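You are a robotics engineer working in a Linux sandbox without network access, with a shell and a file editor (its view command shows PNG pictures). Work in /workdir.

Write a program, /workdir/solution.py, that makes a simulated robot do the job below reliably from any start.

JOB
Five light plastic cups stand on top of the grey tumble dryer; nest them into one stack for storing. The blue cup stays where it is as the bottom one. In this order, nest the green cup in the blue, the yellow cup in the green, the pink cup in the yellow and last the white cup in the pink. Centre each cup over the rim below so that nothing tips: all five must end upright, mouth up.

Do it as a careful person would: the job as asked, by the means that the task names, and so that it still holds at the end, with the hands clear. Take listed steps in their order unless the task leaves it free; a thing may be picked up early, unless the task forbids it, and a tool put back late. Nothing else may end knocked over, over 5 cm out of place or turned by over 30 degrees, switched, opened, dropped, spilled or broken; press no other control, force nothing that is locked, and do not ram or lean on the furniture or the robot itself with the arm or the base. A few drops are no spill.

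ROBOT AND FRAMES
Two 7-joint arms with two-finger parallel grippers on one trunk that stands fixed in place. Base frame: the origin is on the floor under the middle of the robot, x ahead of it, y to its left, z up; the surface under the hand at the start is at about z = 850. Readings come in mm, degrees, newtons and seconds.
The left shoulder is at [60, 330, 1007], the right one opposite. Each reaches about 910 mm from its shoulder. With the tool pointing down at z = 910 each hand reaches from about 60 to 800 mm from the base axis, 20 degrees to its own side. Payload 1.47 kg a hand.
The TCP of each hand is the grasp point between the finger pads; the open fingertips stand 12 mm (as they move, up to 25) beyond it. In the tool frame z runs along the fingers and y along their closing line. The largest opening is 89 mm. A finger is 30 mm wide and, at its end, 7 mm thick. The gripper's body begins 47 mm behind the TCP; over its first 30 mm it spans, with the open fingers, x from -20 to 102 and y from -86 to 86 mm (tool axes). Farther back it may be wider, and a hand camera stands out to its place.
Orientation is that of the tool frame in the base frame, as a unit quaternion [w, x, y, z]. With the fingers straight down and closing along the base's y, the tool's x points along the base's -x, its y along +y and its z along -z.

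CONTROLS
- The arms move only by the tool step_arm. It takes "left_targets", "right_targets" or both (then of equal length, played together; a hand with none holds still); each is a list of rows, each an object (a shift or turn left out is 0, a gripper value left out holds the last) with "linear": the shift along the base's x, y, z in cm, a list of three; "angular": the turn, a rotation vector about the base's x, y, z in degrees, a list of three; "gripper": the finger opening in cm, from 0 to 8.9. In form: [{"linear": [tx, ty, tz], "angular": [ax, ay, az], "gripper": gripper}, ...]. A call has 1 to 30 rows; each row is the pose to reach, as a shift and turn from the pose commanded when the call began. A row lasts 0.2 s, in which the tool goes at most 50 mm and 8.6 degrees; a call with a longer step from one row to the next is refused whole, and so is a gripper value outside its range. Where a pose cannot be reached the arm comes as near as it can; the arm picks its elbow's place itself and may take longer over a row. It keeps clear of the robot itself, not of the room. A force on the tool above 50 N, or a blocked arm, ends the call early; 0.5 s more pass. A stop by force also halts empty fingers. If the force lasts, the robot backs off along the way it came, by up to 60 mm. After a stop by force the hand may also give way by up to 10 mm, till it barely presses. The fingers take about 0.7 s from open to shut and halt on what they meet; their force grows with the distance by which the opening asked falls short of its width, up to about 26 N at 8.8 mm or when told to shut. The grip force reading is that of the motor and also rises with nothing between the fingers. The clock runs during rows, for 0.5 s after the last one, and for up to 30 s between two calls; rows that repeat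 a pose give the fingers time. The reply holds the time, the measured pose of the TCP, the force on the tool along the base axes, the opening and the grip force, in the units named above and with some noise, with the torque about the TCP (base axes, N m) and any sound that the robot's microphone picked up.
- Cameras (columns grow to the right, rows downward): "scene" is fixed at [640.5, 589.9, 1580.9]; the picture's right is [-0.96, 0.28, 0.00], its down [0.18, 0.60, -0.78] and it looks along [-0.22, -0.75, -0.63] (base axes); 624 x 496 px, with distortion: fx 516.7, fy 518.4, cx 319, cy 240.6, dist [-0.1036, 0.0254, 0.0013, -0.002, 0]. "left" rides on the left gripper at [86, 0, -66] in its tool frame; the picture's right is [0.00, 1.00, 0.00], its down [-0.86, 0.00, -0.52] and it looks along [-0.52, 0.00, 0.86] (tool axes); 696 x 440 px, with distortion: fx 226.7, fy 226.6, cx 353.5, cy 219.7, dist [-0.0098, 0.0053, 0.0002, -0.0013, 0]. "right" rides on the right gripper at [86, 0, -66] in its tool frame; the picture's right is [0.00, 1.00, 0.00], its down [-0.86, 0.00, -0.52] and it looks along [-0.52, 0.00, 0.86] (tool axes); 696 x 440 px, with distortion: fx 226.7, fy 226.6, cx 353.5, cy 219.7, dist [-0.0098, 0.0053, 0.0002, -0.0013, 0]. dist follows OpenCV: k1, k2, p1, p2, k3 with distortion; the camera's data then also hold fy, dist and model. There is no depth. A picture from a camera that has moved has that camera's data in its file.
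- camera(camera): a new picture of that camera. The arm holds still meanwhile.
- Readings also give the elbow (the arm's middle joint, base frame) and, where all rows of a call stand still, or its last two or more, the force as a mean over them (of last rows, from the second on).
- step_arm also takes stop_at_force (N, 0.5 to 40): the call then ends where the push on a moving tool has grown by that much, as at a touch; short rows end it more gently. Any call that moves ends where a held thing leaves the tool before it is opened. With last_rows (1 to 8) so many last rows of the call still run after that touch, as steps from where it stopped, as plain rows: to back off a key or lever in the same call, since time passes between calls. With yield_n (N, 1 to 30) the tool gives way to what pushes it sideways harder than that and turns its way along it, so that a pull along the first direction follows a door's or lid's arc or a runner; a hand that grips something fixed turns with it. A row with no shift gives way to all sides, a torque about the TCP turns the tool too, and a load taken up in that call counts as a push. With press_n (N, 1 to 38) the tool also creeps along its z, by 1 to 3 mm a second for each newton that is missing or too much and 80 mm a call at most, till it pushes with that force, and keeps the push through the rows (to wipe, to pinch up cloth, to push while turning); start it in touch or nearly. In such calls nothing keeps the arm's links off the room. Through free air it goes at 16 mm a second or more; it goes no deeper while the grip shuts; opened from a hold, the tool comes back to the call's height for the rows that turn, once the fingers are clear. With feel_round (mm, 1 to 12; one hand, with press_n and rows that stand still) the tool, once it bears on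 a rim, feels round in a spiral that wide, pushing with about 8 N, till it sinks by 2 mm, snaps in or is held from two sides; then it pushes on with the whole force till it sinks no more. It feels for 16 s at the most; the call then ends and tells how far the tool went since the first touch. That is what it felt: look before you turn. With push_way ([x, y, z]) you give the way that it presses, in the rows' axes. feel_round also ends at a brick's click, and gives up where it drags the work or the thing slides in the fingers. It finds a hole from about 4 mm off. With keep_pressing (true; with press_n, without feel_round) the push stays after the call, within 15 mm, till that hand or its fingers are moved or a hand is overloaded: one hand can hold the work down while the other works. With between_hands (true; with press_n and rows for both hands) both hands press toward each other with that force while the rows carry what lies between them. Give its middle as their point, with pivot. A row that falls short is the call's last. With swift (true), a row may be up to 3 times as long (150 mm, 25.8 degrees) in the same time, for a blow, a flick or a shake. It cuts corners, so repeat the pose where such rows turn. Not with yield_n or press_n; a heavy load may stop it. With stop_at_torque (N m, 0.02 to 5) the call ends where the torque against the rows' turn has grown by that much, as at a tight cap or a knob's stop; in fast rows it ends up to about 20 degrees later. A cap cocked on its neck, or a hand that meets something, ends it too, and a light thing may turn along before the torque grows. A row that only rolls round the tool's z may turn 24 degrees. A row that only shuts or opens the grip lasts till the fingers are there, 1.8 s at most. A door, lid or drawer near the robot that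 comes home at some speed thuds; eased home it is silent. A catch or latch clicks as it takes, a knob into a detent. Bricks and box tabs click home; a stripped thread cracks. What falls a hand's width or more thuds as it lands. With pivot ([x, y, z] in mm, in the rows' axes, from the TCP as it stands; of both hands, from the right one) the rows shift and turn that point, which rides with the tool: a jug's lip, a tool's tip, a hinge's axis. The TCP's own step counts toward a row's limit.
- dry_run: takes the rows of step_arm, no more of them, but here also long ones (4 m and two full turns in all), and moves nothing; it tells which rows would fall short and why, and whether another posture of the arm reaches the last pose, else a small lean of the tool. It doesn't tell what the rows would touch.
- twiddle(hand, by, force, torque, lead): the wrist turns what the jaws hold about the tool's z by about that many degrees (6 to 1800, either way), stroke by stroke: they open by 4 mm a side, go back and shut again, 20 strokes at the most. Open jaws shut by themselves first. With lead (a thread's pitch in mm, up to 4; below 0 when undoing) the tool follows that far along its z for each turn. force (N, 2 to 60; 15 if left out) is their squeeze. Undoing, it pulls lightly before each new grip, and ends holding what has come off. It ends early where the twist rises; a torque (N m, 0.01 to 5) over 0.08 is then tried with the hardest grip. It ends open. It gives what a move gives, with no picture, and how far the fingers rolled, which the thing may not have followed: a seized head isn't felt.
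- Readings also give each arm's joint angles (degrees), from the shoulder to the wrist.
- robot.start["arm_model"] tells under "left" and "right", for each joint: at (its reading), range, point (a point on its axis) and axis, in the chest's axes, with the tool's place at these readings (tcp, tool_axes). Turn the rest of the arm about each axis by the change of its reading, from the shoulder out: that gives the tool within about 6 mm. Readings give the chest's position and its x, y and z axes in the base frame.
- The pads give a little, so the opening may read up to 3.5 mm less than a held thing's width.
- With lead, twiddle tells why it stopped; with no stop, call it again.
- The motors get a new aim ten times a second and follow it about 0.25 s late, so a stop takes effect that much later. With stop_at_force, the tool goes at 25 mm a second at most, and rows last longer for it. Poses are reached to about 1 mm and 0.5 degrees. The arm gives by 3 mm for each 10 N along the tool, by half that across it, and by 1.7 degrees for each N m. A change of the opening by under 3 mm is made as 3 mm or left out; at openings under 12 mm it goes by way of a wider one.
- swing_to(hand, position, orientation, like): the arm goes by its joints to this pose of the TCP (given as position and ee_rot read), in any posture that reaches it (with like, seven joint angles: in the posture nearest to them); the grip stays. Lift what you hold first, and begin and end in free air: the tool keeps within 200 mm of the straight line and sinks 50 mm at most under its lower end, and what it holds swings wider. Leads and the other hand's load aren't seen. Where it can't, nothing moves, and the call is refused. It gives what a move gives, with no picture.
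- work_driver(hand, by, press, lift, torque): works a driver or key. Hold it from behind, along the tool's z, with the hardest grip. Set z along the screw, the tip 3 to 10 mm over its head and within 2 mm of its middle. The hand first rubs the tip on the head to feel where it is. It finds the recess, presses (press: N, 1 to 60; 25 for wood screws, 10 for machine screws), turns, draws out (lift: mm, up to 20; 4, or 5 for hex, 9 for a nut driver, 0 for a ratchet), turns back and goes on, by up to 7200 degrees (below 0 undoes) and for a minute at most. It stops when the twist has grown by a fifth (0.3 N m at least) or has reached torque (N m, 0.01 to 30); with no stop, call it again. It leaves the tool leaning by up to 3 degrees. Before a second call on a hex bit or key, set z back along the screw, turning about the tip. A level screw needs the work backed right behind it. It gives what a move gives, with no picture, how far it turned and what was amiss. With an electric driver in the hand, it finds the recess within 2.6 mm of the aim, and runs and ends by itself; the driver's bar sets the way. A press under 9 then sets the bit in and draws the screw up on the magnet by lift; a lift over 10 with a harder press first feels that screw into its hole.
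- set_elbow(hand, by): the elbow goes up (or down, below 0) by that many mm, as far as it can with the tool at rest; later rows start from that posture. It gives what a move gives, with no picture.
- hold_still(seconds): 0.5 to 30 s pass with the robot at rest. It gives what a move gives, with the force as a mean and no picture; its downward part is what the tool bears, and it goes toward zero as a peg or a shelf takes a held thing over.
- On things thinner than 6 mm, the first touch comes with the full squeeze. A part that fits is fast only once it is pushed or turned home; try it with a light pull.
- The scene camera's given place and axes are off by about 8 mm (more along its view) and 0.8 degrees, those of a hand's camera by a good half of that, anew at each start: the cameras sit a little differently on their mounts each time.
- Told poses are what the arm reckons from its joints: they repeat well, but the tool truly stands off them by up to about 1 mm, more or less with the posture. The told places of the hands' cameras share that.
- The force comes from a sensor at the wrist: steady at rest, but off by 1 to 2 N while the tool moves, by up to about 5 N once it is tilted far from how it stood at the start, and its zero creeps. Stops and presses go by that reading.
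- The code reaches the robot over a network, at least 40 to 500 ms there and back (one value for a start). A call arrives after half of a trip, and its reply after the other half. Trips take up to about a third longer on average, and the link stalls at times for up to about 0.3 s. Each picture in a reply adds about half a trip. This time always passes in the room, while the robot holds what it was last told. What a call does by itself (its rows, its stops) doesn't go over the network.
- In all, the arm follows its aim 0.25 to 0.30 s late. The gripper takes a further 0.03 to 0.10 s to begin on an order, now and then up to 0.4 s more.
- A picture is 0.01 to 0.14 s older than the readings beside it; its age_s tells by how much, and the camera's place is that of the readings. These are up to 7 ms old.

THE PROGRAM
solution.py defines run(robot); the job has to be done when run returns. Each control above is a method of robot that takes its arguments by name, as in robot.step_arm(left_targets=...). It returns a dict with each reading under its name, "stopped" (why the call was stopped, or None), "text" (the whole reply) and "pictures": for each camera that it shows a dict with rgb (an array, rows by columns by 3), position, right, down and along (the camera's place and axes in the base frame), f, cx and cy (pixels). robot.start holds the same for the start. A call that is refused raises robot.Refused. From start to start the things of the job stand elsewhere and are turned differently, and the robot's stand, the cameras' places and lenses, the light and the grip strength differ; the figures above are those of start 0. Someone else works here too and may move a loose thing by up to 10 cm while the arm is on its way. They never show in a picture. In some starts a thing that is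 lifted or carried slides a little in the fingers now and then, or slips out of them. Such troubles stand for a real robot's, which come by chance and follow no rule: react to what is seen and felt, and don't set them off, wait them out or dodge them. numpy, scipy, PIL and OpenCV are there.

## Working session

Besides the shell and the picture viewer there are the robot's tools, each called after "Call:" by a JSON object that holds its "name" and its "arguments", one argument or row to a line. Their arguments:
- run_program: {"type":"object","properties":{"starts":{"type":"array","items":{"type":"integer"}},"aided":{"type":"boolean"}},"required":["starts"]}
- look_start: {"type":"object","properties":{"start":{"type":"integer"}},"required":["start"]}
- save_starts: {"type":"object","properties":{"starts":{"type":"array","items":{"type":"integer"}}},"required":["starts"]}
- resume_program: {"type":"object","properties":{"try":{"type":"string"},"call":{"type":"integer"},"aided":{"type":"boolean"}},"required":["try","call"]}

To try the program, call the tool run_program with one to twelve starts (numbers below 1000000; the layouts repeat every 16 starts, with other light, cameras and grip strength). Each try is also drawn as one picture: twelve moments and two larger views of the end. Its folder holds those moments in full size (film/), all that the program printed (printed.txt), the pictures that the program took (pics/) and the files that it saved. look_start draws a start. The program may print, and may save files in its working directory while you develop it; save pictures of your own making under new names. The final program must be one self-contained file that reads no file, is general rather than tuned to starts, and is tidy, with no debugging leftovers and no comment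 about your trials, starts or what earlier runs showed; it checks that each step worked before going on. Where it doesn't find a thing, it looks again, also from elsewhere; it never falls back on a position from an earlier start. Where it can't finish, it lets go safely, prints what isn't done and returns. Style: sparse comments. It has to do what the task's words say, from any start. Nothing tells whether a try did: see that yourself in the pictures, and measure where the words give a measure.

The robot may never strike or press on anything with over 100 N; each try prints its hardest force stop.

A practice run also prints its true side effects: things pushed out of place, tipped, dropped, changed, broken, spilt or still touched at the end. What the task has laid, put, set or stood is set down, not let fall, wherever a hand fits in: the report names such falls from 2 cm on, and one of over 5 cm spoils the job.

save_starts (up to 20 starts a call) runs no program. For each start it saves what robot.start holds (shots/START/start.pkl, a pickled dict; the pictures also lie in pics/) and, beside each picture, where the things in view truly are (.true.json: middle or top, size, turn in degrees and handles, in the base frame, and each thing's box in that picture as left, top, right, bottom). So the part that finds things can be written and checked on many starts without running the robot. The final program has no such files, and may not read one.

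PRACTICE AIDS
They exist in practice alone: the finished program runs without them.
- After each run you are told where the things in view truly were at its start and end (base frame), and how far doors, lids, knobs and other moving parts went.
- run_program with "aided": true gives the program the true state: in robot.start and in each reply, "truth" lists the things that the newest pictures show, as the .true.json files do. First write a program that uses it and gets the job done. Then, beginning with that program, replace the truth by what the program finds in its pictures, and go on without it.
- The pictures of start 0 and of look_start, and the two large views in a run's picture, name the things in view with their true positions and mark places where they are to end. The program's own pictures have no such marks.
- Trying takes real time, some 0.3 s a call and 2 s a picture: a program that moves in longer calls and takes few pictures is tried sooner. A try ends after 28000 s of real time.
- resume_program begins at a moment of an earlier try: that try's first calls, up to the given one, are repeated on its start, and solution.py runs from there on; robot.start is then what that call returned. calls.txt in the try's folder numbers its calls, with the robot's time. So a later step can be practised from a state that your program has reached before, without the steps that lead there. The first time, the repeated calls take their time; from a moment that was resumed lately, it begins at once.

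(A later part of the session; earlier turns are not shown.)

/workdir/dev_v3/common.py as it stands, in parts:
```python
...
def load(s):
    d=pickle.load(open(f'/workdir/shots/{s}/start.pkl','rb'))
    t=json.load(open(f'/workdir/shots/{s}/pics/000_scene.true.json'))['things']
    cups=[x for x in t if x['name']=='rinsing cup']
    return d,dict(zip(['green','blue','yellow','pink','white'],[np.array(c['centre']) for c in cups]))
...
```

View /workdir/runs/033_start64/film.png

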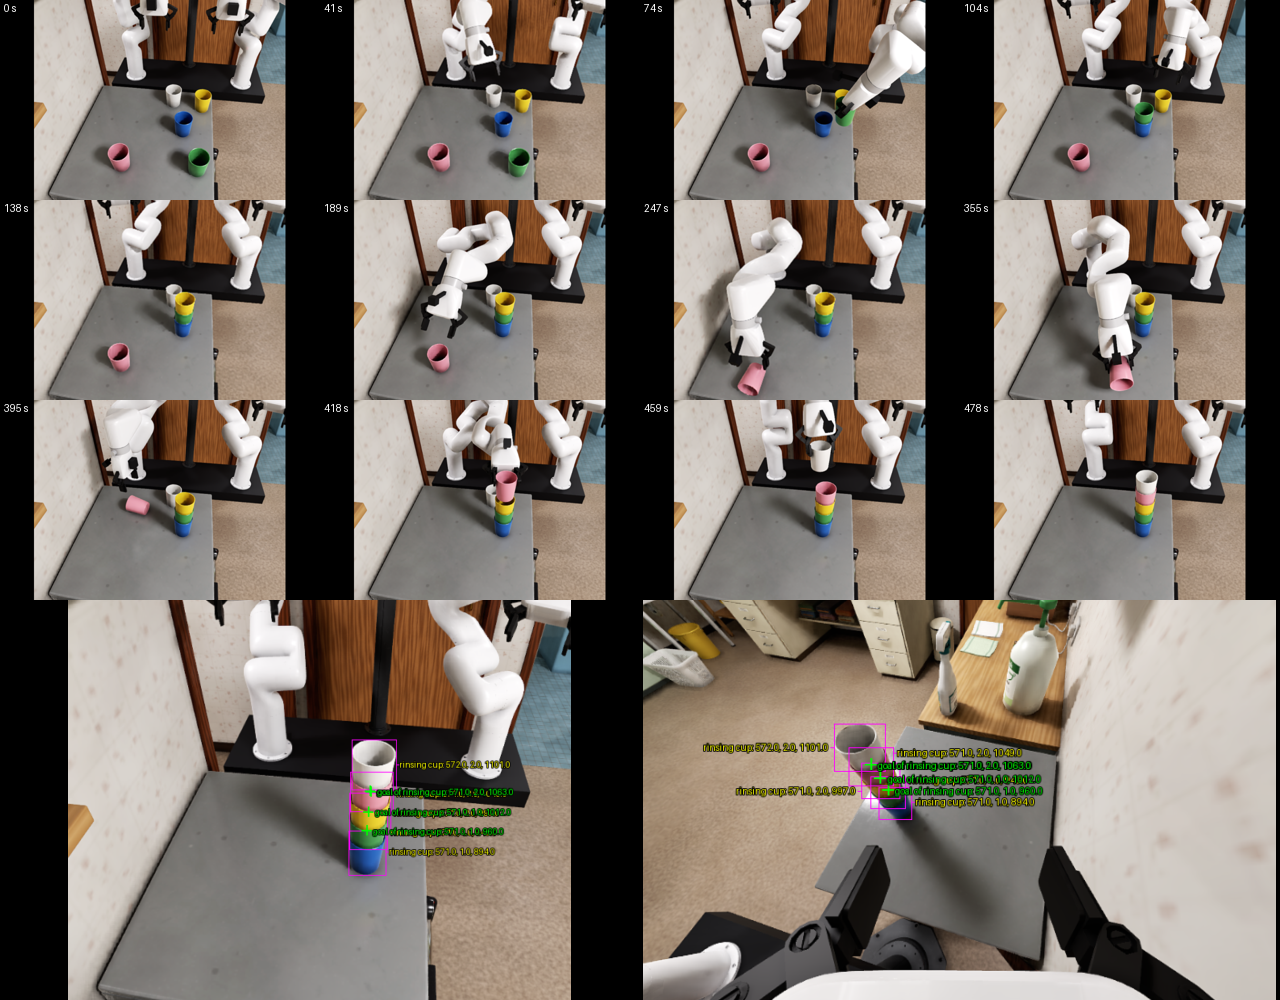

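View /workdir/runs/033_start65/film.png

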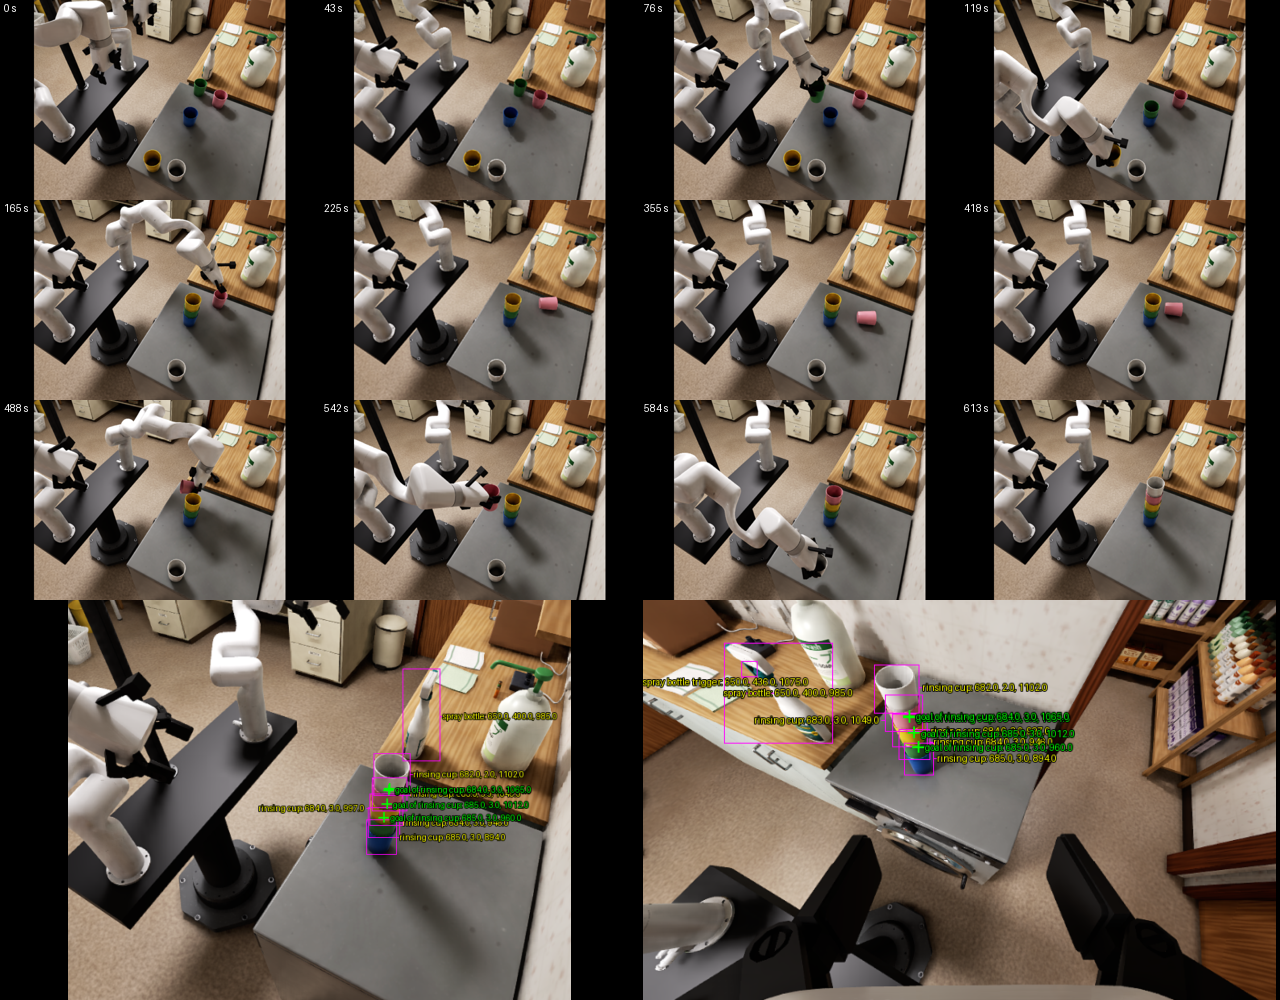

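```bash
cd /workdir; ls runs/033_start64 runs/033_start64/film; cat runs/033_start64/printed.txt; cut -c1-160 runs/033_start64/calls.txt | sed -n 1,140p
```

```text
runs/033_start64:
calls.txt
film
film.png
pics
printed.txt
solution.py

runs/033_start64/film:
00_0s.png
01_41s.png
02_74s.png
03_104s.png
04_138s.png
05_189s.png
06_247s.png
07_355s.png
08_395s.png
09_418s.png
10_459s.png
11_478s.png
Trying again: the right hand was held up: stopped in row 6 (right hand): the held thing left the tool; the commanded pose is now the measured one.
Trying again: the right hand was held up: stopped in row 6 (right hand): the held thing left the tool; the commanded pose is now the measured one.
Trying again: the right hand was held up: stopped in row 5 (right hand): the held thing left the tool; the commanded pose is now the measured one.
Trying again: the right hand was held up: stopped in row 6 (right hand): the held thing left the tool; the commanded pose is now the measured one.
The five cups are nested.
1 7.0 s step_arm
2 11.8 s step_arm
3 13.3 s swing_to
4 14.3 s swing_to
5 15.3 s swing_to
6 16.3 s swing_to
7 17.2 s swing_to
8 22.1 s step_arm
9 26.1 s step_arm
10 26.1 s camera
11 26.2 s camera
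12 26.3 s camera
13 28.4 s step_arm
14 31.2 s step_arm
15 31.2 s camera
16 34.1 s step_arm
17 36.3 s step_arm
18 38.3 s step_arm
19 41.2 s step_arm
20 41.2 s camera
21 43.9 s step_arm
22 46.3 s step_arm
23 47.7 s camera
24 47.8 s camera
25 47.9 s camera
26 54.3 s step_arm
27 57.5 s step_arm
28 57.6 s camera
29 57.7 s camera
30 60.8 s step_arm
31 60.8 s camera
32 61.7 s step_arm
33 64.3 s step_arm
34 65.9 s step_arm
35 67.7 s step_arm
36 67.8 s camera
37 67.8 s camera
38 67.9 s camera
39 71.3 s step_arm
40 73.7 s step_arm
41 73.8 s camera
42 73.9 s camera
43 73.9 s camera
44 76.1 s step_arm
45 77.3 s step_arm
46 77.4 s camera
47 77.5 s camera
48 77.6 s camera
49 78.9 s step_arm
50 83.9 s step_arm
51 85.5 s step_arm
52 87.1 s step_arm
53 88.3 s step_arm
54 91.5 s step_arm
55 95.0 s step_arm
56 95.0 s camera
57 95.1 s camera
58 95.2 s camera
59 100.7 s step_arm
60 103.5 s step_arm
61 103.5 s camera
62 103.6 s camera
63 106.7 s step_arm
64 106.8 s camera
65 107.6 s step_arm
66 110.2 s step_arm
67 112.0 s step_arm
68 113.8 s step_arm
69 113.9 s camera
70 114.0 s camera
71 114.1 s camera
72 115.6 s step_arm
73 118.2 s step_arm
74 118.3 s camera
75 118.4 s camera
76 118.5 s camera
77 120.4 s step_arm
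78 121.6 s step_arm
79 121.7 s camera
80 121.8 s camera
81 121.9 s camera
82 123.2 s step_arm
83 128.1 s step_arm
84 129.7 s step_arm
85 131.3 s step_arm
86 132.5 s step_arm
87 135.3 s step_arm
88 137.7 s step_arm
89 137.8 s camera
90 137.9 s camera
91 138.0 s camera
92 145.9 s swing_to
93 146.8 s swing_to
94 147.7 s swing_to
95 149.9 s step_arm
96 153.1 s step_arm
97 153.1 s camera
98 153.2 s camera
99 156.5 s step_arm
100 156.6 s camera
101 157.4 s step_arm
102 160.0 s step_arm
103 161.6 s step_arm
104 163.3 s step_arm
105 165.1 s step_arm
106 166.7 s step_arm
107 168.1 s step_arm
108 171.4 s step_arm
109 173.8 s step_arm
110 173.8 s camera
111 173.9 s camera
112 174.0 s camera
113 182.6 s swing_to
114 183.5 s swing_to
115 186.3 s step_arm
116 189.1 s step_arm
117 189.2 s camera
118 189.3 s camera
119 192.7 s step_arm
120 192.8 s camera
121 193.6 s step_arm
122 196.2 s step_arm
123 197.8 s step_arm
124 199.7 s step_arm
125 201.3 s step_arm
126 202.9 s step_arm
127 204.3 s step_arm
128 207.8 s step_arm
129 210.2 s step_arm
130 210.3 s camera
131 210.4 s camera
132 210.5 s camera
133 230.7 s step_arm
134 234.0 s step_arm
135 234.1 s camera
136 234.2 s camera
137 237.3 s step_arm
138 237.4 s camera
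139 238.2 s step_arm
140 241.6 s step_arm
```

Call:
{"name": "run_program", "arguments": {
  "starts": [72,73,74,75,76,77,78,79]
}}

```text
start 72: the program ran to its end; ended at 227 s after 154 calls; force stops 0; side effects: none; picture: runs/034_start72/film.png
truly, at the start (base frame, mm): rinsing cup middle [540.0, 246.0, 894.0], turned -4.0 degrees; rinsing cup middle [629.0, -5.0, 894.0], turned -136.0 degrees; rinsing cup middle [388.0, 4.0, 894.0], turned -123.0 degrees; rinsing cup middle [883.0, -26.0, 894.0], turned -153.0 degrees; rinsing cup middle [532.0, -161.0, 894.0], turned 156.0 degrees; tumble dryer power button middle [370.0, 139.0, 760.0], slid to -0.0 (shut 0.0, open 2.0); tumble dryer program dial middle [474.0, 254.0, 776.0], turned to -0.0 degrees (shut 0.0, open 315.0)
truly, at the end (base frame, mm): rinsing cup middle [629.0, -5.0, 945.0], turned -28.0 degrees; rinsing cup middle [629.0, -5.0, 894.0], turned -136.0 degrees; rinsing cup middle [629.0, -5.0, 998.0], turned -90.0 degrees; rinsing cup middle [629.0, -5.0, 1049.0], turned -114.0 degrees; rinsing cup middle [629.0, -5.0, 1101.0], turned -162.0 degrees
truly, parts that move: tumble dryer power button slides from 0 (shut) to 2 (open) mm: -0 at the start, -0 to -0 on the way, -0 at the end; tumble dryer program dial turns from 0 (shut) to 315 (open) degrees: -0 at the start, -0 to -0 on the way, -0 at the end; tumble dryer water tank slides from 0 (shut) to 200 (open) mm: 0 at the start, 0 to 0 on the way, 0 at the end; spray bottle trigger turns from 0 (shut) to 20 (open) degrees: -0 at the start, -0 to -0 on the way, -0 at the end
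The five cups are nested.

start 73: the program ran to its end; ended at 239 s after 157 calls; force stops 0; side effects: none; picture: runs/034_start73/film.png
truly, at the start (base frame, mm): rinsing cup middle [780.0, 61.0, 894.0], turned 168.0 degrees; rinsing cup middle [650.0, -39.0, 894.0], turned -151.0 degrees; rinsing cup middle [489.0, 20.0, 894.0], turned -108.0 degrees; rinsing cup middle [825.0, -94.0, 894.0], turned 161.0 degrees; rinsing cup middle [472.0, -295.0, 894.0], turned 140.0 degrees; store breaker middle [520.0, -372.0, 1540.0], slid to 20.0 (shut 0.0, open 20.0); bath breaker middle [590.0, -372.0, 1540.0], slid to 20.0 (shut 0.0, open 20.0)
truly, at the end (base frame, mm): rinsing cup middle [649.0, -40.0, 946.0], turned 102.0 degrees; rinsing cup middle [649.0, -40.0, 894.0], turned -152.0 degrees; rinsing cup middle [649.0, -40.0, 998.0], turned -91.0 degrees; rinsing cup middle [649.0, -40.0, 1050.0], turned 175.0 degrees; rinsing cup middle [648.0, -40.0, 1104.0], turned -175.0 degrees; store breaker middle [520.0, -372.0, 1540.0], slid to 20.0 (shut 0.0, open 20.0); bath breaker middle [590.0, -372.0, 1540.0], slid to 20.0 (shut 0.0, open 20.0); sockets breaker middle [660.0, -372.0, 1540.0], slid to 20.0 (shut 0.0, open 20.0); laundry breaker middle [730.0, -372.0, 1540.0], slid to 20.0 (shut 0.0, open 20.0)
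truly, parts that move: store breaker slides from 0 (shut) to 20 (open) mm: 20 at the start, 20 to 20 on the way, 20 at the end; bath breaker slides from 0 (shut) to 20 (open) mm: 20 at the start, 20 to 20 on the way, 20 at the end; sockets breaker slides from 0 (shut) to 20 (open) mm: 20 at the start, 20 to 20 on the way, 20 at the end; tumble dryer program dial turns from 0 (shut) to 315 (open) degrees: -0 at the start, -0 to -0 on the way, -0 at the end; tumble dryer water tank slides from 0 (shut) to 200 (open) mm: 0 at the start, 0 to 0 on the way, 0 at the end; laundry breaker slides from 0 (shut) to 20 (open) mm: 20 at the start, 20 to 20 on the way, 20 at the end; spray bottle trigger turns from 0 (shut) to 20 (open) degrees: -0 at the start, -0 to -0 on the way, -0 at the end; refill pump slides from 0 (shut) to 30 (open) mm: -0 at the start, -0 to -0 on the way, -0 at the end
The five cups are nested.

start 74: the program ran to its end; ended at 257 s after 158 calls; force stops 0; side effects: none; picture: runs/034_start74/film.png
truly, at the start (base frame, mm): rinsing cup middle [778.0, 88.0, 894.0], turned -104.0 degrees; rinsing cup middle [715.0, -35.0, 894.0], turned -45.0 degrees; rinsing cup middle [597.0, 36.0, 894.0], turned 136.0 degrees; rinsing cup middle [905.0, -109.0, 894.0], turned 163.0 degrees; rinsing cup middle [694.0, -197.0, 894.0], turned -162.0 degrees; tumble dryer start button middle [455.0, 136.0, 760.0], slid to -0.0 (shut 0.0, open 2.0)
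truly, at the end (base frame, mm): rinsing cup middle [715.0, -37.0, 946.0], turned -124.0 degrees; rinsing cup middle [715.0, -38.0, 894.0], turned -45.0 degrees; rinsing cup middle [714.0, -37.0, 999.0], turned 144.0 degrees; rinsing cup middle [714.0, -37.0, 1050.0], turned 171.0 degrees; rinsing cup middle [714.0, -37.0, 1104.0], turned -123.0 degrees
truly, parts that move: tumble dryer start button slides from 0 (shut) to 2 (open) mm: -0 at the start, -0 to -0 on the way, -0 at the end; tumble dryer power button slides from 0 (shut) to 2 (open) mm: -0 at the start, -0 to -0 on the way, -0 at the end; tumble dryer program dial turns from 0 (shut) to 315 (open) degrees: -0 at the start, -0 to -0 on the way, -0 at the end; tumble dryer water tank slides from 0 (shut) to 200 (open) mm: 0 at the start, 0 to 0 on the way, 0 at the end; spray bottle trigger turns from 0 (shut) to 20 (open) degrees: -0 at the start, -0 to -0 on the way, -0 at the end; refill pump slides from 0 (shut) to 30 (open) mm: -0 at the start, -0 to -0 on the way, -0 at the end
The five cups are nested.

start 75: the program ran to its end; ended at 315 s after 180 calls; force stops 0; side effects: none; picture: runs/034_start75/film.png
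truly, at the start (base frame, mm): rinsing cup middle [798.0, 18.0, 894.0], turned 162.0 degrees; rinsing cup middle [654.0, -86.0, 894.0], turned 148.0 degrees; rinsing cup middle [575.0, 35.0, 894.0], turned -39.0 degrees; rinsing cup middle [814.0, -213.0, 894.0], turned -4.0 degrees; rinsing cup middle [377.0, -345.0, 894.0], turned -66.0 degrees; store breaker middle [470.0, -372.0, 1540.0], slid to 20.0 (shut 0.0, open 20.0); bath breaker middle [540.0, -372.0, 1540.0], slid to 20.0 (shut 0.0, open 20.0)
truly, at the end (base frame, mm): rinsing cup middle [654.0, -86.0, 945.0], turned 103.0 degrees; rinsing cup middle [654.0, -86.0, 894.0], turned 148.0 degrees; rinsing cup middle [654.0, -86.0, 997.0], turned -34.0 degrees; rinsing cup middle [654.0, -86.0, 1049.0], turned -2.0 degrees; rinsing cup middle [654.0, -85.0, 1100.0], turned 2.0 degrees; store breaker middle [470.0, -372.0, 1540.0], slid to 20.0 (shut 0.0, open 20.0); bath breaker middle [540.0, -372.0, 1540.0], slid to 20.0 (shut 0.0, open 20.0); sockets breaker middle [610.0, -372.0, 1540.0], slid to 20.0 (shut 0.0, open 20.0); laundry breaker middle [680.0, -372.0, 1540.0], slid to 20.0 (shut 0.0, open 20.0)
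truly, parts that move: store breaker slides from 0 (shut) to 20 (open) mm: 20 at the start, 20 to 20 on the way, 20 at the end; bath breaker slides from 0 (shut) to 20 (open) mm: 20 at the start, 20 to 20 on the way, 20 at the end; sockets breaker slides from 0 (shut) to 20 (open) mm: 20 at the start, 20 to 20 on the way, 20 at the end; laundry breaker slides from 0 (shut) to 20 (open) mm: 20 at the start, 20 to 20 on the way, 20 at the end; tumble dryer program dial turns from 0 (shut) to 315 (open) degrees: -0 at the start, -0 to -0 on the way, -0 at the end; tumble dryer water tank slides from 0 (shut) to 200 (open) mm: 0 at the start, 0 to 0 on the way, 0 at the end; main breaker slides from 0 (shut) to 20 (open) mm: 20 at the start, 20 to 20 on the way, 20 at the end; spray bottle trigger turns from 0 (shut) to 20 (open) degrees: -0 at the start, -0 to -0 on the way, -0 at the end
Trying again: the white cup is not between the fingers.
The five cups are nested.

start 76: the program ran to its end; ended at 235 s after 153 calls; force stops 0; side effects: none; picture: runs/034_start76/film.png
truly, at the start (base frame, mm): rinsing cup middle [542.0, 139.0, 894.0], turned 93.0 degrees; rinsing cup middle [626.0, 1.0, 894.0], turned -26.0 degrees; rinsing cup middle [371.0, -29.0, 894.0], turned 39.0 degrees; rinsing cup middle [824.0, 78.0, 894.0], turned 103.0 degrees; rinsing cup middle [530.0, -197.0, 894.0], turned 24.0 degrees
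truly, at the end (base frame, mm): rinsing cup middle [627.0, 1.0, 946.0], turned 86.0 degrees; rinsing cup middle [627.0, 1.0, 894.0], turned -25.0 degrees; rinsing cup middle [627.0, 1.0, 997.0], turned 27.0 degrees; rinsing cup middle [627.0, 1.0, 1050.0], turned 61.0 degrees; rinsing cup middle [627.0, 1.0, 1102.0], turned 34.0 degrees
truly, parts that move: tumble dryer program dial turns from 0 (shut) to 315 (open) degrees: -0 at the start, -0 to -0 on the way, -0 at the end; tumble dryer water tank slides from 0 (shut) to 200 (open) mm: 0 at the start, 0 to 0 on the way, 0 at the end; spray bottle trigger turns from 0 (shut) to 20 (open) degrees: -0 at the start, -0 to -0 on the way, -0 at the end; refill pump slides from 0 (shut) to 30 (open) mm: -0 at the start, -0 to -0 on the way, -0 at the end
The five cups are nested.

start 77: the program ran to its end; ended at 338 s after 191 calls; force stops 0; side effects: none; picture: runs/034_start77/film.png
truly, at the start (base frame, mm): rinsing cup middle [639.0, 49.0, 894.0], turned -48.0 degrees; rinsing cup middle [747.0, -87.0, 894.0], turned 109.0 degrees; rinsing cup middle [588.0, -214.0, 894.0], turned -167.0 degrees; rinsing cup middle [815.0, 125.0, 894.0], turned 27.0 degrees; rinsing cup middle [822.0, -261.0, 894.0], turned -58.0 degrees; spray bottle trigger middle [650.0, 336.0, 1075.0], turned to -0.0 degrees (shut 0.0, open 20.0); tumble dryer program dial middle [506.0, -135.0, 776.0], turned to -0.0 degrees (shut 0.0, open 315.0); spray bottle middle [650.0, 300.0, 985.0], turned -90.0 degrees; tumble dryer power button middle [514.0, -290.0, 760.0], slid to -0.0 (shut 0.0, open 2.0)
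truly, at the end (base frame, mm): rinsing cup middle [748.0, -88.0, 946.0], turned -78.0 degrees; rinsing cup middle [748.0, -88.0, 894.0], turned 110.0 degrees; rinsing cup middle [748.0, -88.0, 997.0], turned 84.0 degrees; rinsing cup middle [748.0, -88.0, 1050.0], turned -34.0 degrees; rinsing cup middle [748.0, -88.0, 1103.0], turned -53.0 degrees; spray bottle trigger middle [650.0, 336.0, 1075.0], turned to -0.0 degrees (shut 0.0, open 20.0); spray bottle middle [650.0, 300.0, 985.0], turned -90.0 degrees
truly, parts that move: spray bottle trigger turns from 0 (shut) to 20 (open) degrees: -0 at the start, -0 to -0 on the way, -0 at the end; tumble dryer program dial turns from 0 (shut) to 315 (open) degrees: -0 at the start, -0 to -0 on the way, -0 at the end; tumble dryer power button slides from 0 (shut) to 2 (open) mm: -0 at the start, -0 to -0 on the way, -0 at the end; tumble dryer water tank slides from 0 (shut) to 200 (open) mm: 0 at the start, 0 to 0 on the way, 0 at the end; refill pump slides from 0 (shut) to 30 (open) mm: -0 at the start, -0 to -0 on the way, -0 at the end; laundry breaker slides from 0 (shut) to 20 (open) mm: 20 at the start, 20 to 20 on the way, 20 at the end
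Trying again: the right hand was held up: stopped in row 6 (right hand): the held thing left the tool; the commanded pose is now the measured one.
Trying again: the right hand was held up: stopped in row 5 (right hand): the held thing left the tool; the commanded pose is now the measured one.
The five cups are nested.

start 78: the program ran to its end; ended at 239 s after 154 calls; force stops 0; side effects: none; picture: runs/034_start78/film.png
truly, at the start (base frame, mm): rinsing cup middle [713.0, 184.0, 894.0], turned 40.0 degrees; rinsing cup middle [630.0, -15.0, 894.0], turned -176.0 degrees; rinsing cup middle [489.0, -99.0, 894.0], turned 120.0 degrees; rinsing cup middle [769.0, 19.0, 894.0], turned 55.0 degrees; rinsing cup middle [678.0, -179.0, 894.0], turned -43.0 degrees
truly, at the end (base frame, mm): rinsing cup middle [631.0, -17.0, 945.0], turned 1.0 degrees; rinsing cup middle [631.0, -17.0, 894.0], turned -177.0 degrees; rinsing cup middle [631.0, -17.0, 998.0], turned 117.0 degrees; rinsing cup middle [632.0, -17.0, 1049.0], turned 65.0 degrees; rinsing cup middle [632.0, -17.0, 1102.0], turned -17.0 degrees
truly, parts that move: tumble dryer program dial turns from 0 (shut) to 315 (open) degrees: -0 at the start, -0 to -0 on the way, -0 at the end; tumble dryer power button slides from 0 (shut) to 2 (open) mm: -0 at the start, -0 to -0 on the way, -0 at the end; tumble dryer water tank slides from 0 (shut) to 200 (open) mm: 0 at the start, 0 to 0 on the way, 0 at the end; tumble dryer start button slides from 0 (shut) to 2 (open) mm: -0 at the start, -0 to -0 on the way, -0 at the end; spray bottle trigger turns from 0 (shut) to 20 (open) degrees: -0 at the start, -0 to -0 on the way, -0 at the end
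The five cups are nested.

start 79: the program ran to its end; ended at 288 s after 152 calls; force stops 0; side effects: none; picture: runs/034_start79/film.png
truly, at the start (base frame, mm): rinsing cup middle [725.0, 223.0, 894.0], turned -53.0 degrees; rinsing cup middle [676.0, -37.0, 894.0], turned -145.0 degrees; rinsing cup middle [496.0, -45.0, 894.0], turned 64.0 degrees; rinsing cup middle [834.0, -62.0, 894.0], turned 88.0 degrees; rinsing cup middle [631.0, -242.0, 894.0], turned 30.0 degrees
truly, at the end (base frame, mm): rinsing cup middle [676.0, -37.0, 945.0], turned -94.0 degrees; rinsing cup middle [676.0, -37.0, 894.0], turned -146.0 degrees; rinsing cup middle [676.0, -36.0, 996.0], turned 83.0 degrees; rinsing cup middle [676.0, -36.0, 1048.0], turned 115.0 degrees; rinsing cup middle [676.0, -36.0, 1100.0], turned 56.0 degrees
truly, parts that move: tumble dryer program dial turns from 0 (shut) to 315 (open) degrees: -0 at the start, -0 to -0 on the way, -0 at the end; tumble dryer water tank slides from 0 (shut) to 200 (open) mm: 0 at the start, 0 to 0 on the way, 0 at the end; spray bottle trigger turns from 0 (shut) to 20 (open) degrees: -0 at the start, -0 to -0 on the way, -0 at the end
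The five cups are nested.
```

View /workdir/runs/034_start75/film.png

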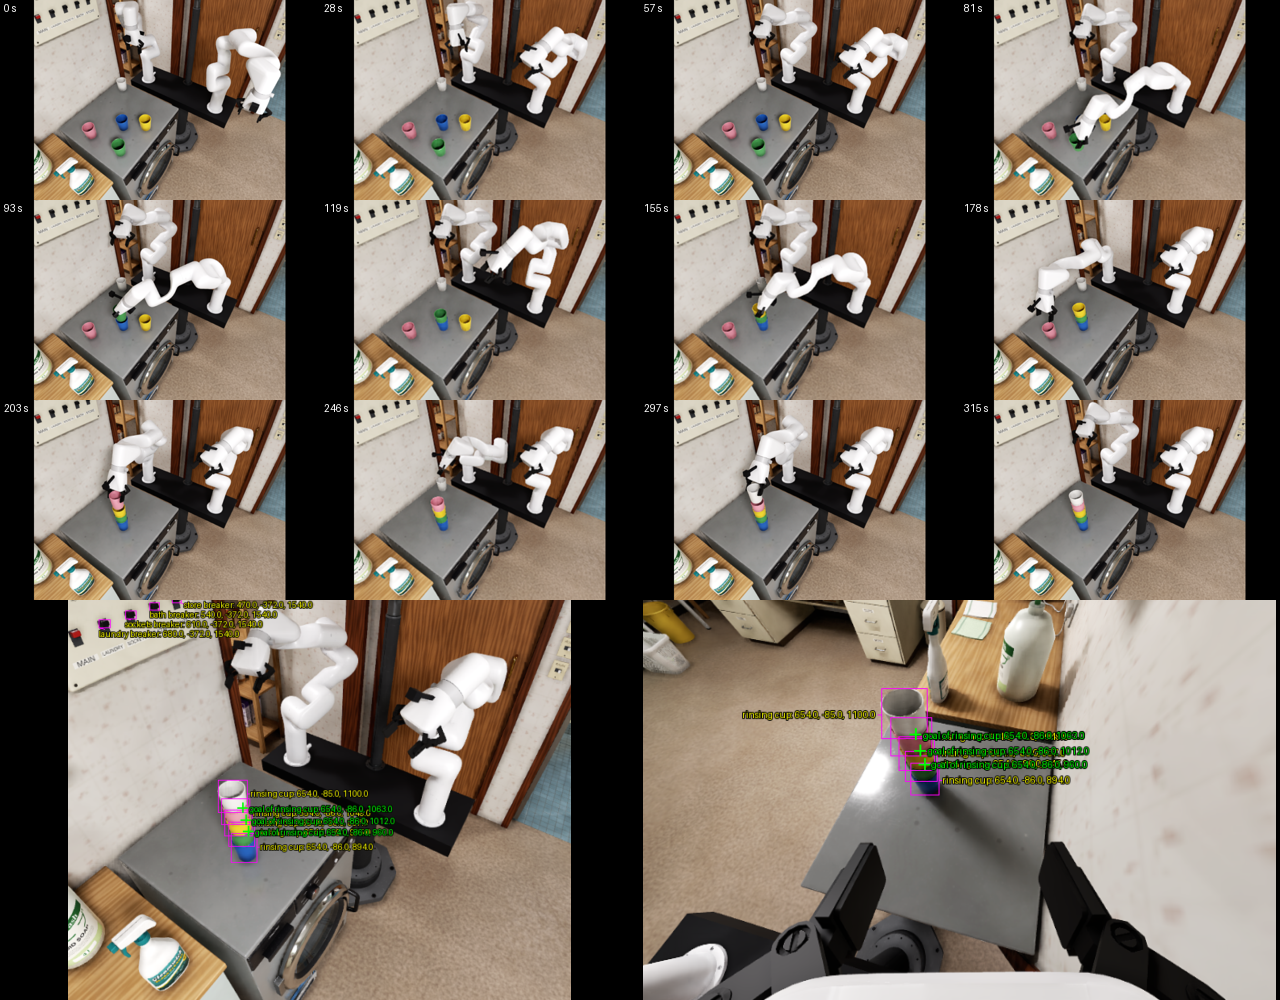

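View /workdir/runs/034_start77/film.png

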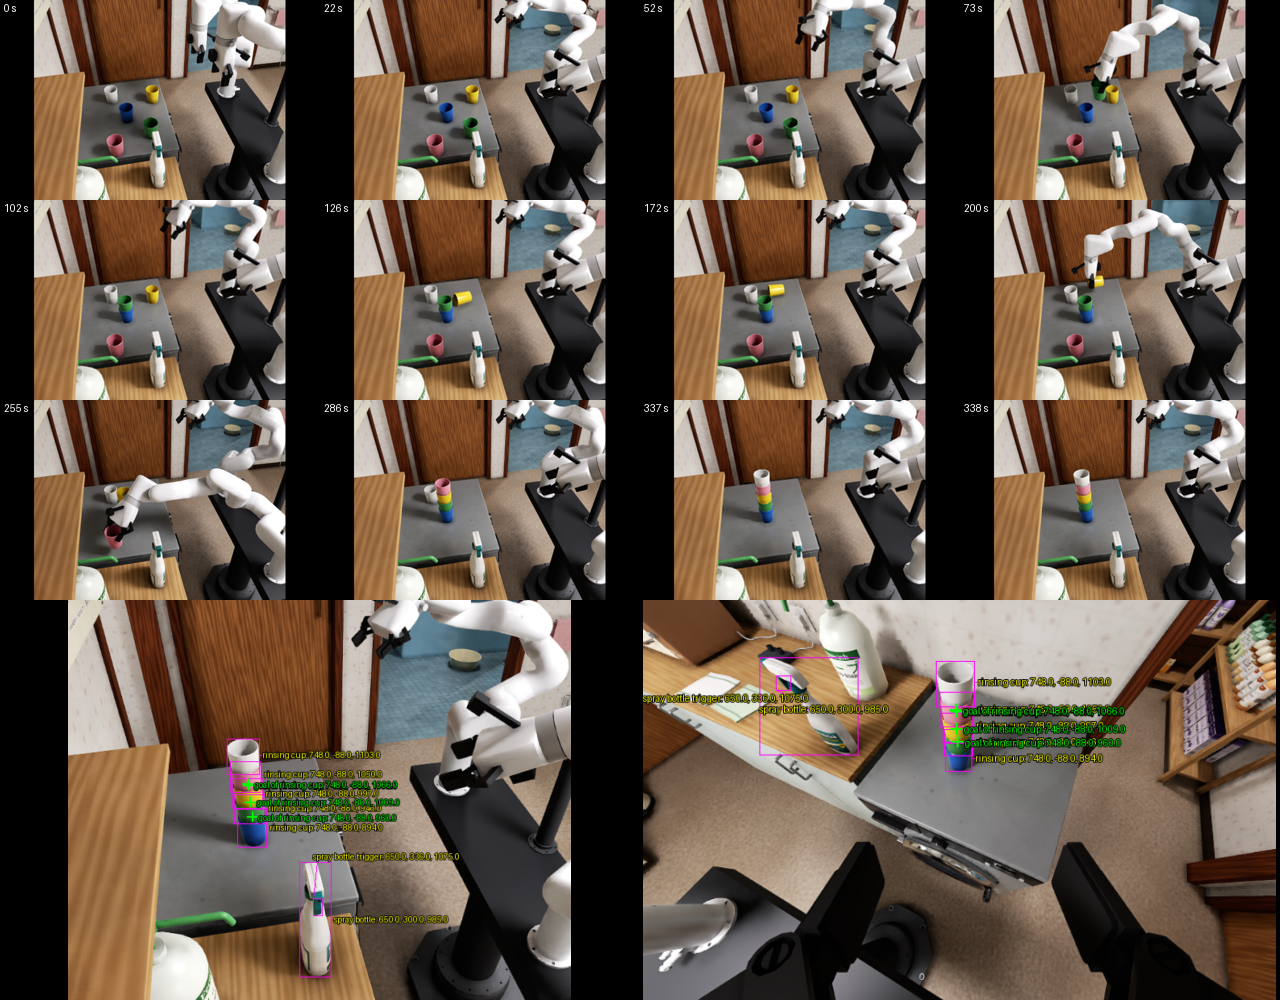

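```bash
cd /workdir && cut -c1-160 runs/034_start75/calls.txt | sed -n 118,180p | tr '\n' ';'; echo; ls runs/034_start75/pics | tail -50 | tr '\n' ' '
```

```text
118 204.6 s step_arm;119 209.3 s step_arm;120 211.2 s step_arm;121 213.0 s step_arm;122 214.4 s step_arm;123 215.8 s swing_to;124 218.3 s step_arm;125 220.9 s step_arm;126 221.2 s camera;127 221.6 s camera;128 222.0 s camera;129 229.2 s step_arm;130 232.2 s step_arm;131 232.4 s camera;132 232.8 s camera;133 236.2 s step_arm;134 236.4 s camera;135 237.5 s step_arm;136 238.9 s step_arm;137 240.7 s step_arm;138 242.5 s step_arm;139 244.3 s step_arm;140 245.8 s step_arm;141 249.6 s step_arm;142 252.0 s step_arm;143 252.3 s camera;144 252.7 s camera;145 253.1 s camera;146 258.3 s swing_to;147 259.5 s swing_to;148 262.9 s step_arm;149 265.8 s step_arm;150 266.1 s camera;151 266.4 s camera;152 270.0 s step_arm;153 270.2 s camera;154 271.3 s step_arm;155 274.2 s step_arm;156 280.6 s step_arm;157 282.6 s step_arm;158 282.9 s camera;159 283.3 s camera;160 283.7 s camera;161 287.5 s step_arm;162 291.1 s step_arm;163 291.3 s camera;164 291.7 s camera;165 292.1 s camera;166 294.4 s step_arm;167 295.9 s step_arm;168 296.1 s camera;169 296.5 s camera;170 296.9 s camera;171 298.5 s step_arm;172 303.3 s step_arm;173 305.1 s step_arm;174 306.9 s step_arm;175 308.3 s step_arm;176 310.9 s step_arm;177 313.3 s step_arm;178 313.6 s camera;179 314.0 s camera;180 314.3 s camera;
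137_scene.json 137_scene.png 147_left.json 147_left.png 148_right.json 148_right.png 149_scene.json 149_scene.png 152_right.json 152_right.png 153_scene.json 153_scene.png 155_right.json 155_right.png 165_left.json 165_left.png 166_right.json 166_right.png 167_scene.json 167_scene.png 172_right.json 172_right.png 173_scene.json 173_scene.png 175_right.json 175_right.png 181_left.json 181_left.png 182_right.json 182_right.png 183_scene.json 183_scene.png 186_left.json 186_left.png 187_right.json 187_right.png 188_scene.json 188_scene.png 191_left.json 191_left.png 192_right.json 192_right.png 193_scene.json 193_scene.png 202_left.json 202_left.png 203_right.json 203_right.png 204_scene.json 204_scene.png 
```

```bash
cd /workdir && cmp solution.py dev/final_a.py && cat > solution.py <<'E'
def run(robot):
    print(robot.start["text"])
    print(robot.start["stopped"])
E
```

```text
(no output)
```

Call:
{"name": "resume_program", "arguments": {
  "try": "034_start75",
  "call": 136
}}

```text
start 75: the program ran to its end; ended at 239 s after 0 calls; force stops 0; side effects: none; picture: runs/035_start75/film.png
truly, at the start (base frame, mm): rinsing cup middle [798.0, 18.0, 894.0], turned 162.0 degrees; rinsing cup middle [654.0, -86.0, 894.0], turned 148.0 degrees; rinsing cup middle [575.0, 35.0, 894.0], turned -39.0 degrees; rinsing cup middle [814.0, -213.0, 894.0], turned -4.0 degrees; rinsing cup middle [377.0, -345.0, 894.0], turned -66.0 degrees; store breaker middle [470.0, -372.0, 1540.0], slid to 20.0 (shut 0.0, open 20.0); bath breaker middle [540.0, -372.0, 1540.0], slid to 20.0 (shut 0.0, open 20.0)
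truly, at the end (base frame, mm): rinsing cup middle [654.0, -86.0, 946.0], turned 103.0 degrees; rinsing cup middle [654.0, -86.0, 894.0], turned 148.0 degrees; rinsing cup middle [654.0, -86.0, 997.0], turned -34.0 degrees; rinsing cup middle [654.0, -86.0, 1049.0], turned -2.0 degrees; rinsing cup middle [377.0, -345.0, 894.0], turned -66.0 degrees
truly, parts that move: store breaker slides from 0 (shut) to 20 (open) mm: 20 at the start, 20 to 20 on the way, 20 at the end; bath breaker slides from 0 (shut) to 20 (open) mm: 20 at the start, 20 to 20 on the way, 20 at the end; sockets breaker slides from 0 (shut) to 20 (open) mm: 20 at the start, 20 to 20 on the way, 20 at the end; laundry breaker slides from 0 (shut) to 20 (open) mm: 20 at the start, 20 to 20 on the way, 20 at the end; tumble dryer program dial turns from 0 (shut) to 315 (open) degrees: -0 at the start, -0 to -0 on the way, -0 at the end; tumble dryer power button slides from 0 (shut) to 2 (open) mm: -0 at the start, -0 to -0 on the way, -0 at the end; tumble dryer start button slides from 0 (shut) to 2 (open) mm: -0 at the start, -0 to -0 on the way, -0 at the end; tumble dryer water tank slides from 0 (shut) to 200 (open) mm: 0 at the start, 0 to 0 on the way, 0 at the end
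t: 238.9
left_position: [399.3, 270.0, 1290.3]
left_ee_rot: [0.103, 0.856, -0.191, 0.47]
left_wrist_force: [0.0, -1.5, 0.0]
left_moment: [0.11, -0.01, 0.21]
left_grip_width: 88.8
left_grasp_force: 0.1
left_joint angles: [-6.4, -55.9, 1.7, 132.1, 32.7, 54.4, -36.8]
left_elbow: [-152.0, 305.0, 1214.8]
right_position: [378.9, -344.6, 964.2]
right_ee_rot: [0.147, 0.828, -0.479, 0.253]
right_wrist_force: [-0.3, -0.2, 0.6]
right_moment: [0.06, 0.0, 0.03]
right_grip_width: 88.8
right_grasp_force: 0.0
right_joint angles: [-59.2, -91.8, 62.6, 154.8, 51.8, 71.8, 24.4]
right_elbow: [-51.2, -53.9, 1022.0]
right hand out of reach, approached as far as the arm can: row 3 (row 3: the arm would meet the robot's body; short by 7.0 mm and 0.0 degrees)
right joints allow a turn about the tool's z of: [0.0, 0.0]
chest position: [-0.2, 0.1, 1007.1]
chest axes: [[1.0, 0.0, 0.0], [0.0, 1.0, 0.0], [0.0, 0.0, 1.0]]
None
```

Call:
{"name": "resume_program", "arguments": {
  "try": "034_start75",
  "call": 156
}}

```text
start 75: the program ran to its end; ended at 281 s after 0 calls; force stops 0; side effects: soap cup is still touched; picture: runs/036_start75/film.png
truly, at the start (base frame, mm): rinsing cup middle [798.0, 18.0, 894.0], turned 162.0 degrees; rinsing cup middle [654.0, -86.0, 894.0], turned 148.0 degrees; rinsing cup middle [575.0, 35.0, 894.0], turned -39.0 degrees; rinsing cup middle [814.0, -213.0, 894.0], turned -4.0 degrees; rinsing cup middle [377.0, -345.0, 894.0], turned -66.0 degrees; store breaker middle [470.0, -372.0, 1540.0], slid to 20.0 (shut 0.0, open 20.0); bath breaker middle [540.0, -372.0, 1540.0], slid to 20.0 (shut 0.0, open 20.0)
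truly, at the end (base frame, mm): rinsing cup middle [654.0, -86.0, 946.0], turned 103.0 degrees; rinsing cup middle [654.0, -86.0, 894.0], turned 148.0 degrees; rinsing cup middle [654.0, -86.0, 997.0], turned -34.0 degrees; rinsing cup middle [654.0, -86.0, 1049.0], turned -2.0 degrees; rinsing cup middle [378.0, -344.0, 894.0], turned -66.0 degrees
truly, parts that move: store breaker slides from 0 (shut) to 20 (open) mm: 20 at the start, 20 to 20 on the way, 20 at the end; bath breaker slides from 0 (shut) to 20 (open) mm: 20 at the start, 20 to 20 on the way, 20 at the end; sockets breaker slides from 0 (shut) to 20 (open) mm: 20 at the start, 20 to 20 on the way, 20 at the end; laundry breaker slides from 0 (shut) to 20 (open) mm: 20 at the start, 20 to 20 on the way, 20 at the end
t: 280.6
left_position: [399.3, 270.0, 1290.3]
left_ee_rot: [0.103, 0.856, -0.191, 0.47]
left_wrist_force: [-0.3, -1.5, 0.1]
left_mean force: [-0.44, -1.47, 0.06]
left_moment: [0.11, -0.02, 0.21]
left_grip_width: 88.8
left_grasp_force: 0.2
left_joint angles: [-6.4, -55.9, 1.7, 132.1, 32.7, 54.4, -36.8]
left_elbow: [-152.0, 304.9, 1215.0]
right_position: [378.2, -345.5, 924.2]
right_ee_rot: [0.171, 0.802, -0.504, 0.271]
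right_wrist_force: [-0.1, -0.5, 0.1]
right_mean force: [-0.21, -0.39, 0.13]
right_moment: [0.06, 0.0, 0.04]
right_grip_width: 72.1
right_grasp_force: 4.4
right_joint angles: [-47.8, -73.7, 69.4, 159.9, 38.9, 52.7, 46.2]
right_elbow: [-89.2, -92.0, 1107.1]
right joints allow a turn about the tool's z of: [10.0, -280.0]
chest position: [-0.2, 0.1, 1007.1]
chest axes: [[1.0, 0.0, 0.0], [0.0, 1.0, 0.0], [0.0, 0.0, 1.0]]
None
```

```bash
cd /workdir && cp dev/final_a.py solution.py && wc -l solution.py
```

```text
1343 solution.py
```

```bash
cd /workdir && python3 - <<'E'
import json,cv2,numpy as np,glob
ims=[]
for r in ['034_start75','033_start64','034_start77','033_start65']:
    f=sorted(glob.glob(f'runs/{r}/pics/*_scene.png'))
    f=[x for x in f if x.endswith('137_scene.png')] or f[1:2]
    f=f[0]
    im=cv2.imread(f); c=json.load(open(f[:-4]+'.json'))
    print(f,list(c.keys()))
    R=np.array([c['right'],c['down'],c['along']]);p=np.array(c['position'])
    K=np.array([[c['f'],0,c['cx']],[0,c.get('fy',c['f']),c['cy']],[0,0,1]])
    def pr(P):
        q=(np.array(P,float)-p)@R.T
        return cv2.projectPoints(q.reshape(-1,1,3),np.zeros(3),np.zeros(3),K,np.array(c['dist']))[0].reshape(-1,2)
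    im=cv2.resize(im,None,fx=1.3,fy=1.3)
    for x,col in ((0,(0,0,255)),(-100,(0,255,0)),(100,(255,255,0))):
        for u in pr([[x,0,z] for z in range(740,1500,40)]):
            cv2.circle(im,tuple((u*1.3).astype(int)),2,col,-1)
    ims.append(im)
cv2.imwrite('dev/pole.png',np.vstack([np.hstack(ims[:2]),np.hstack(ims[2:])]))
E
grep -l "robot's body" runs/*/log.txt 2>/dev/null | head -30
```

```text
runs/034_start75/pics/137_scene.png ['position', 'right', 'down', 'along', 'f', 'cx', 'cy', 'fy', 'dist', 'model', 'age_s']
runs/033_start64/pics/137_scene.png ['position', 'right', 'down', 'along', 'f', 'cx', 'cy', 'fy', 'dist', 'model', 'age_s']
runs/034_start77/pics/010_scene.png ['position', 'right', 'down', 'along', 'f', 'cx', 'cy', 'fy', 'dist', 'model', 'age_s']
runs/033_start65/pics/137_scene.png ['position', 'right', 'down', 'along', 'f', 'cx', 'cy', 'fy', 'dist', 'model', 'age_s']
```

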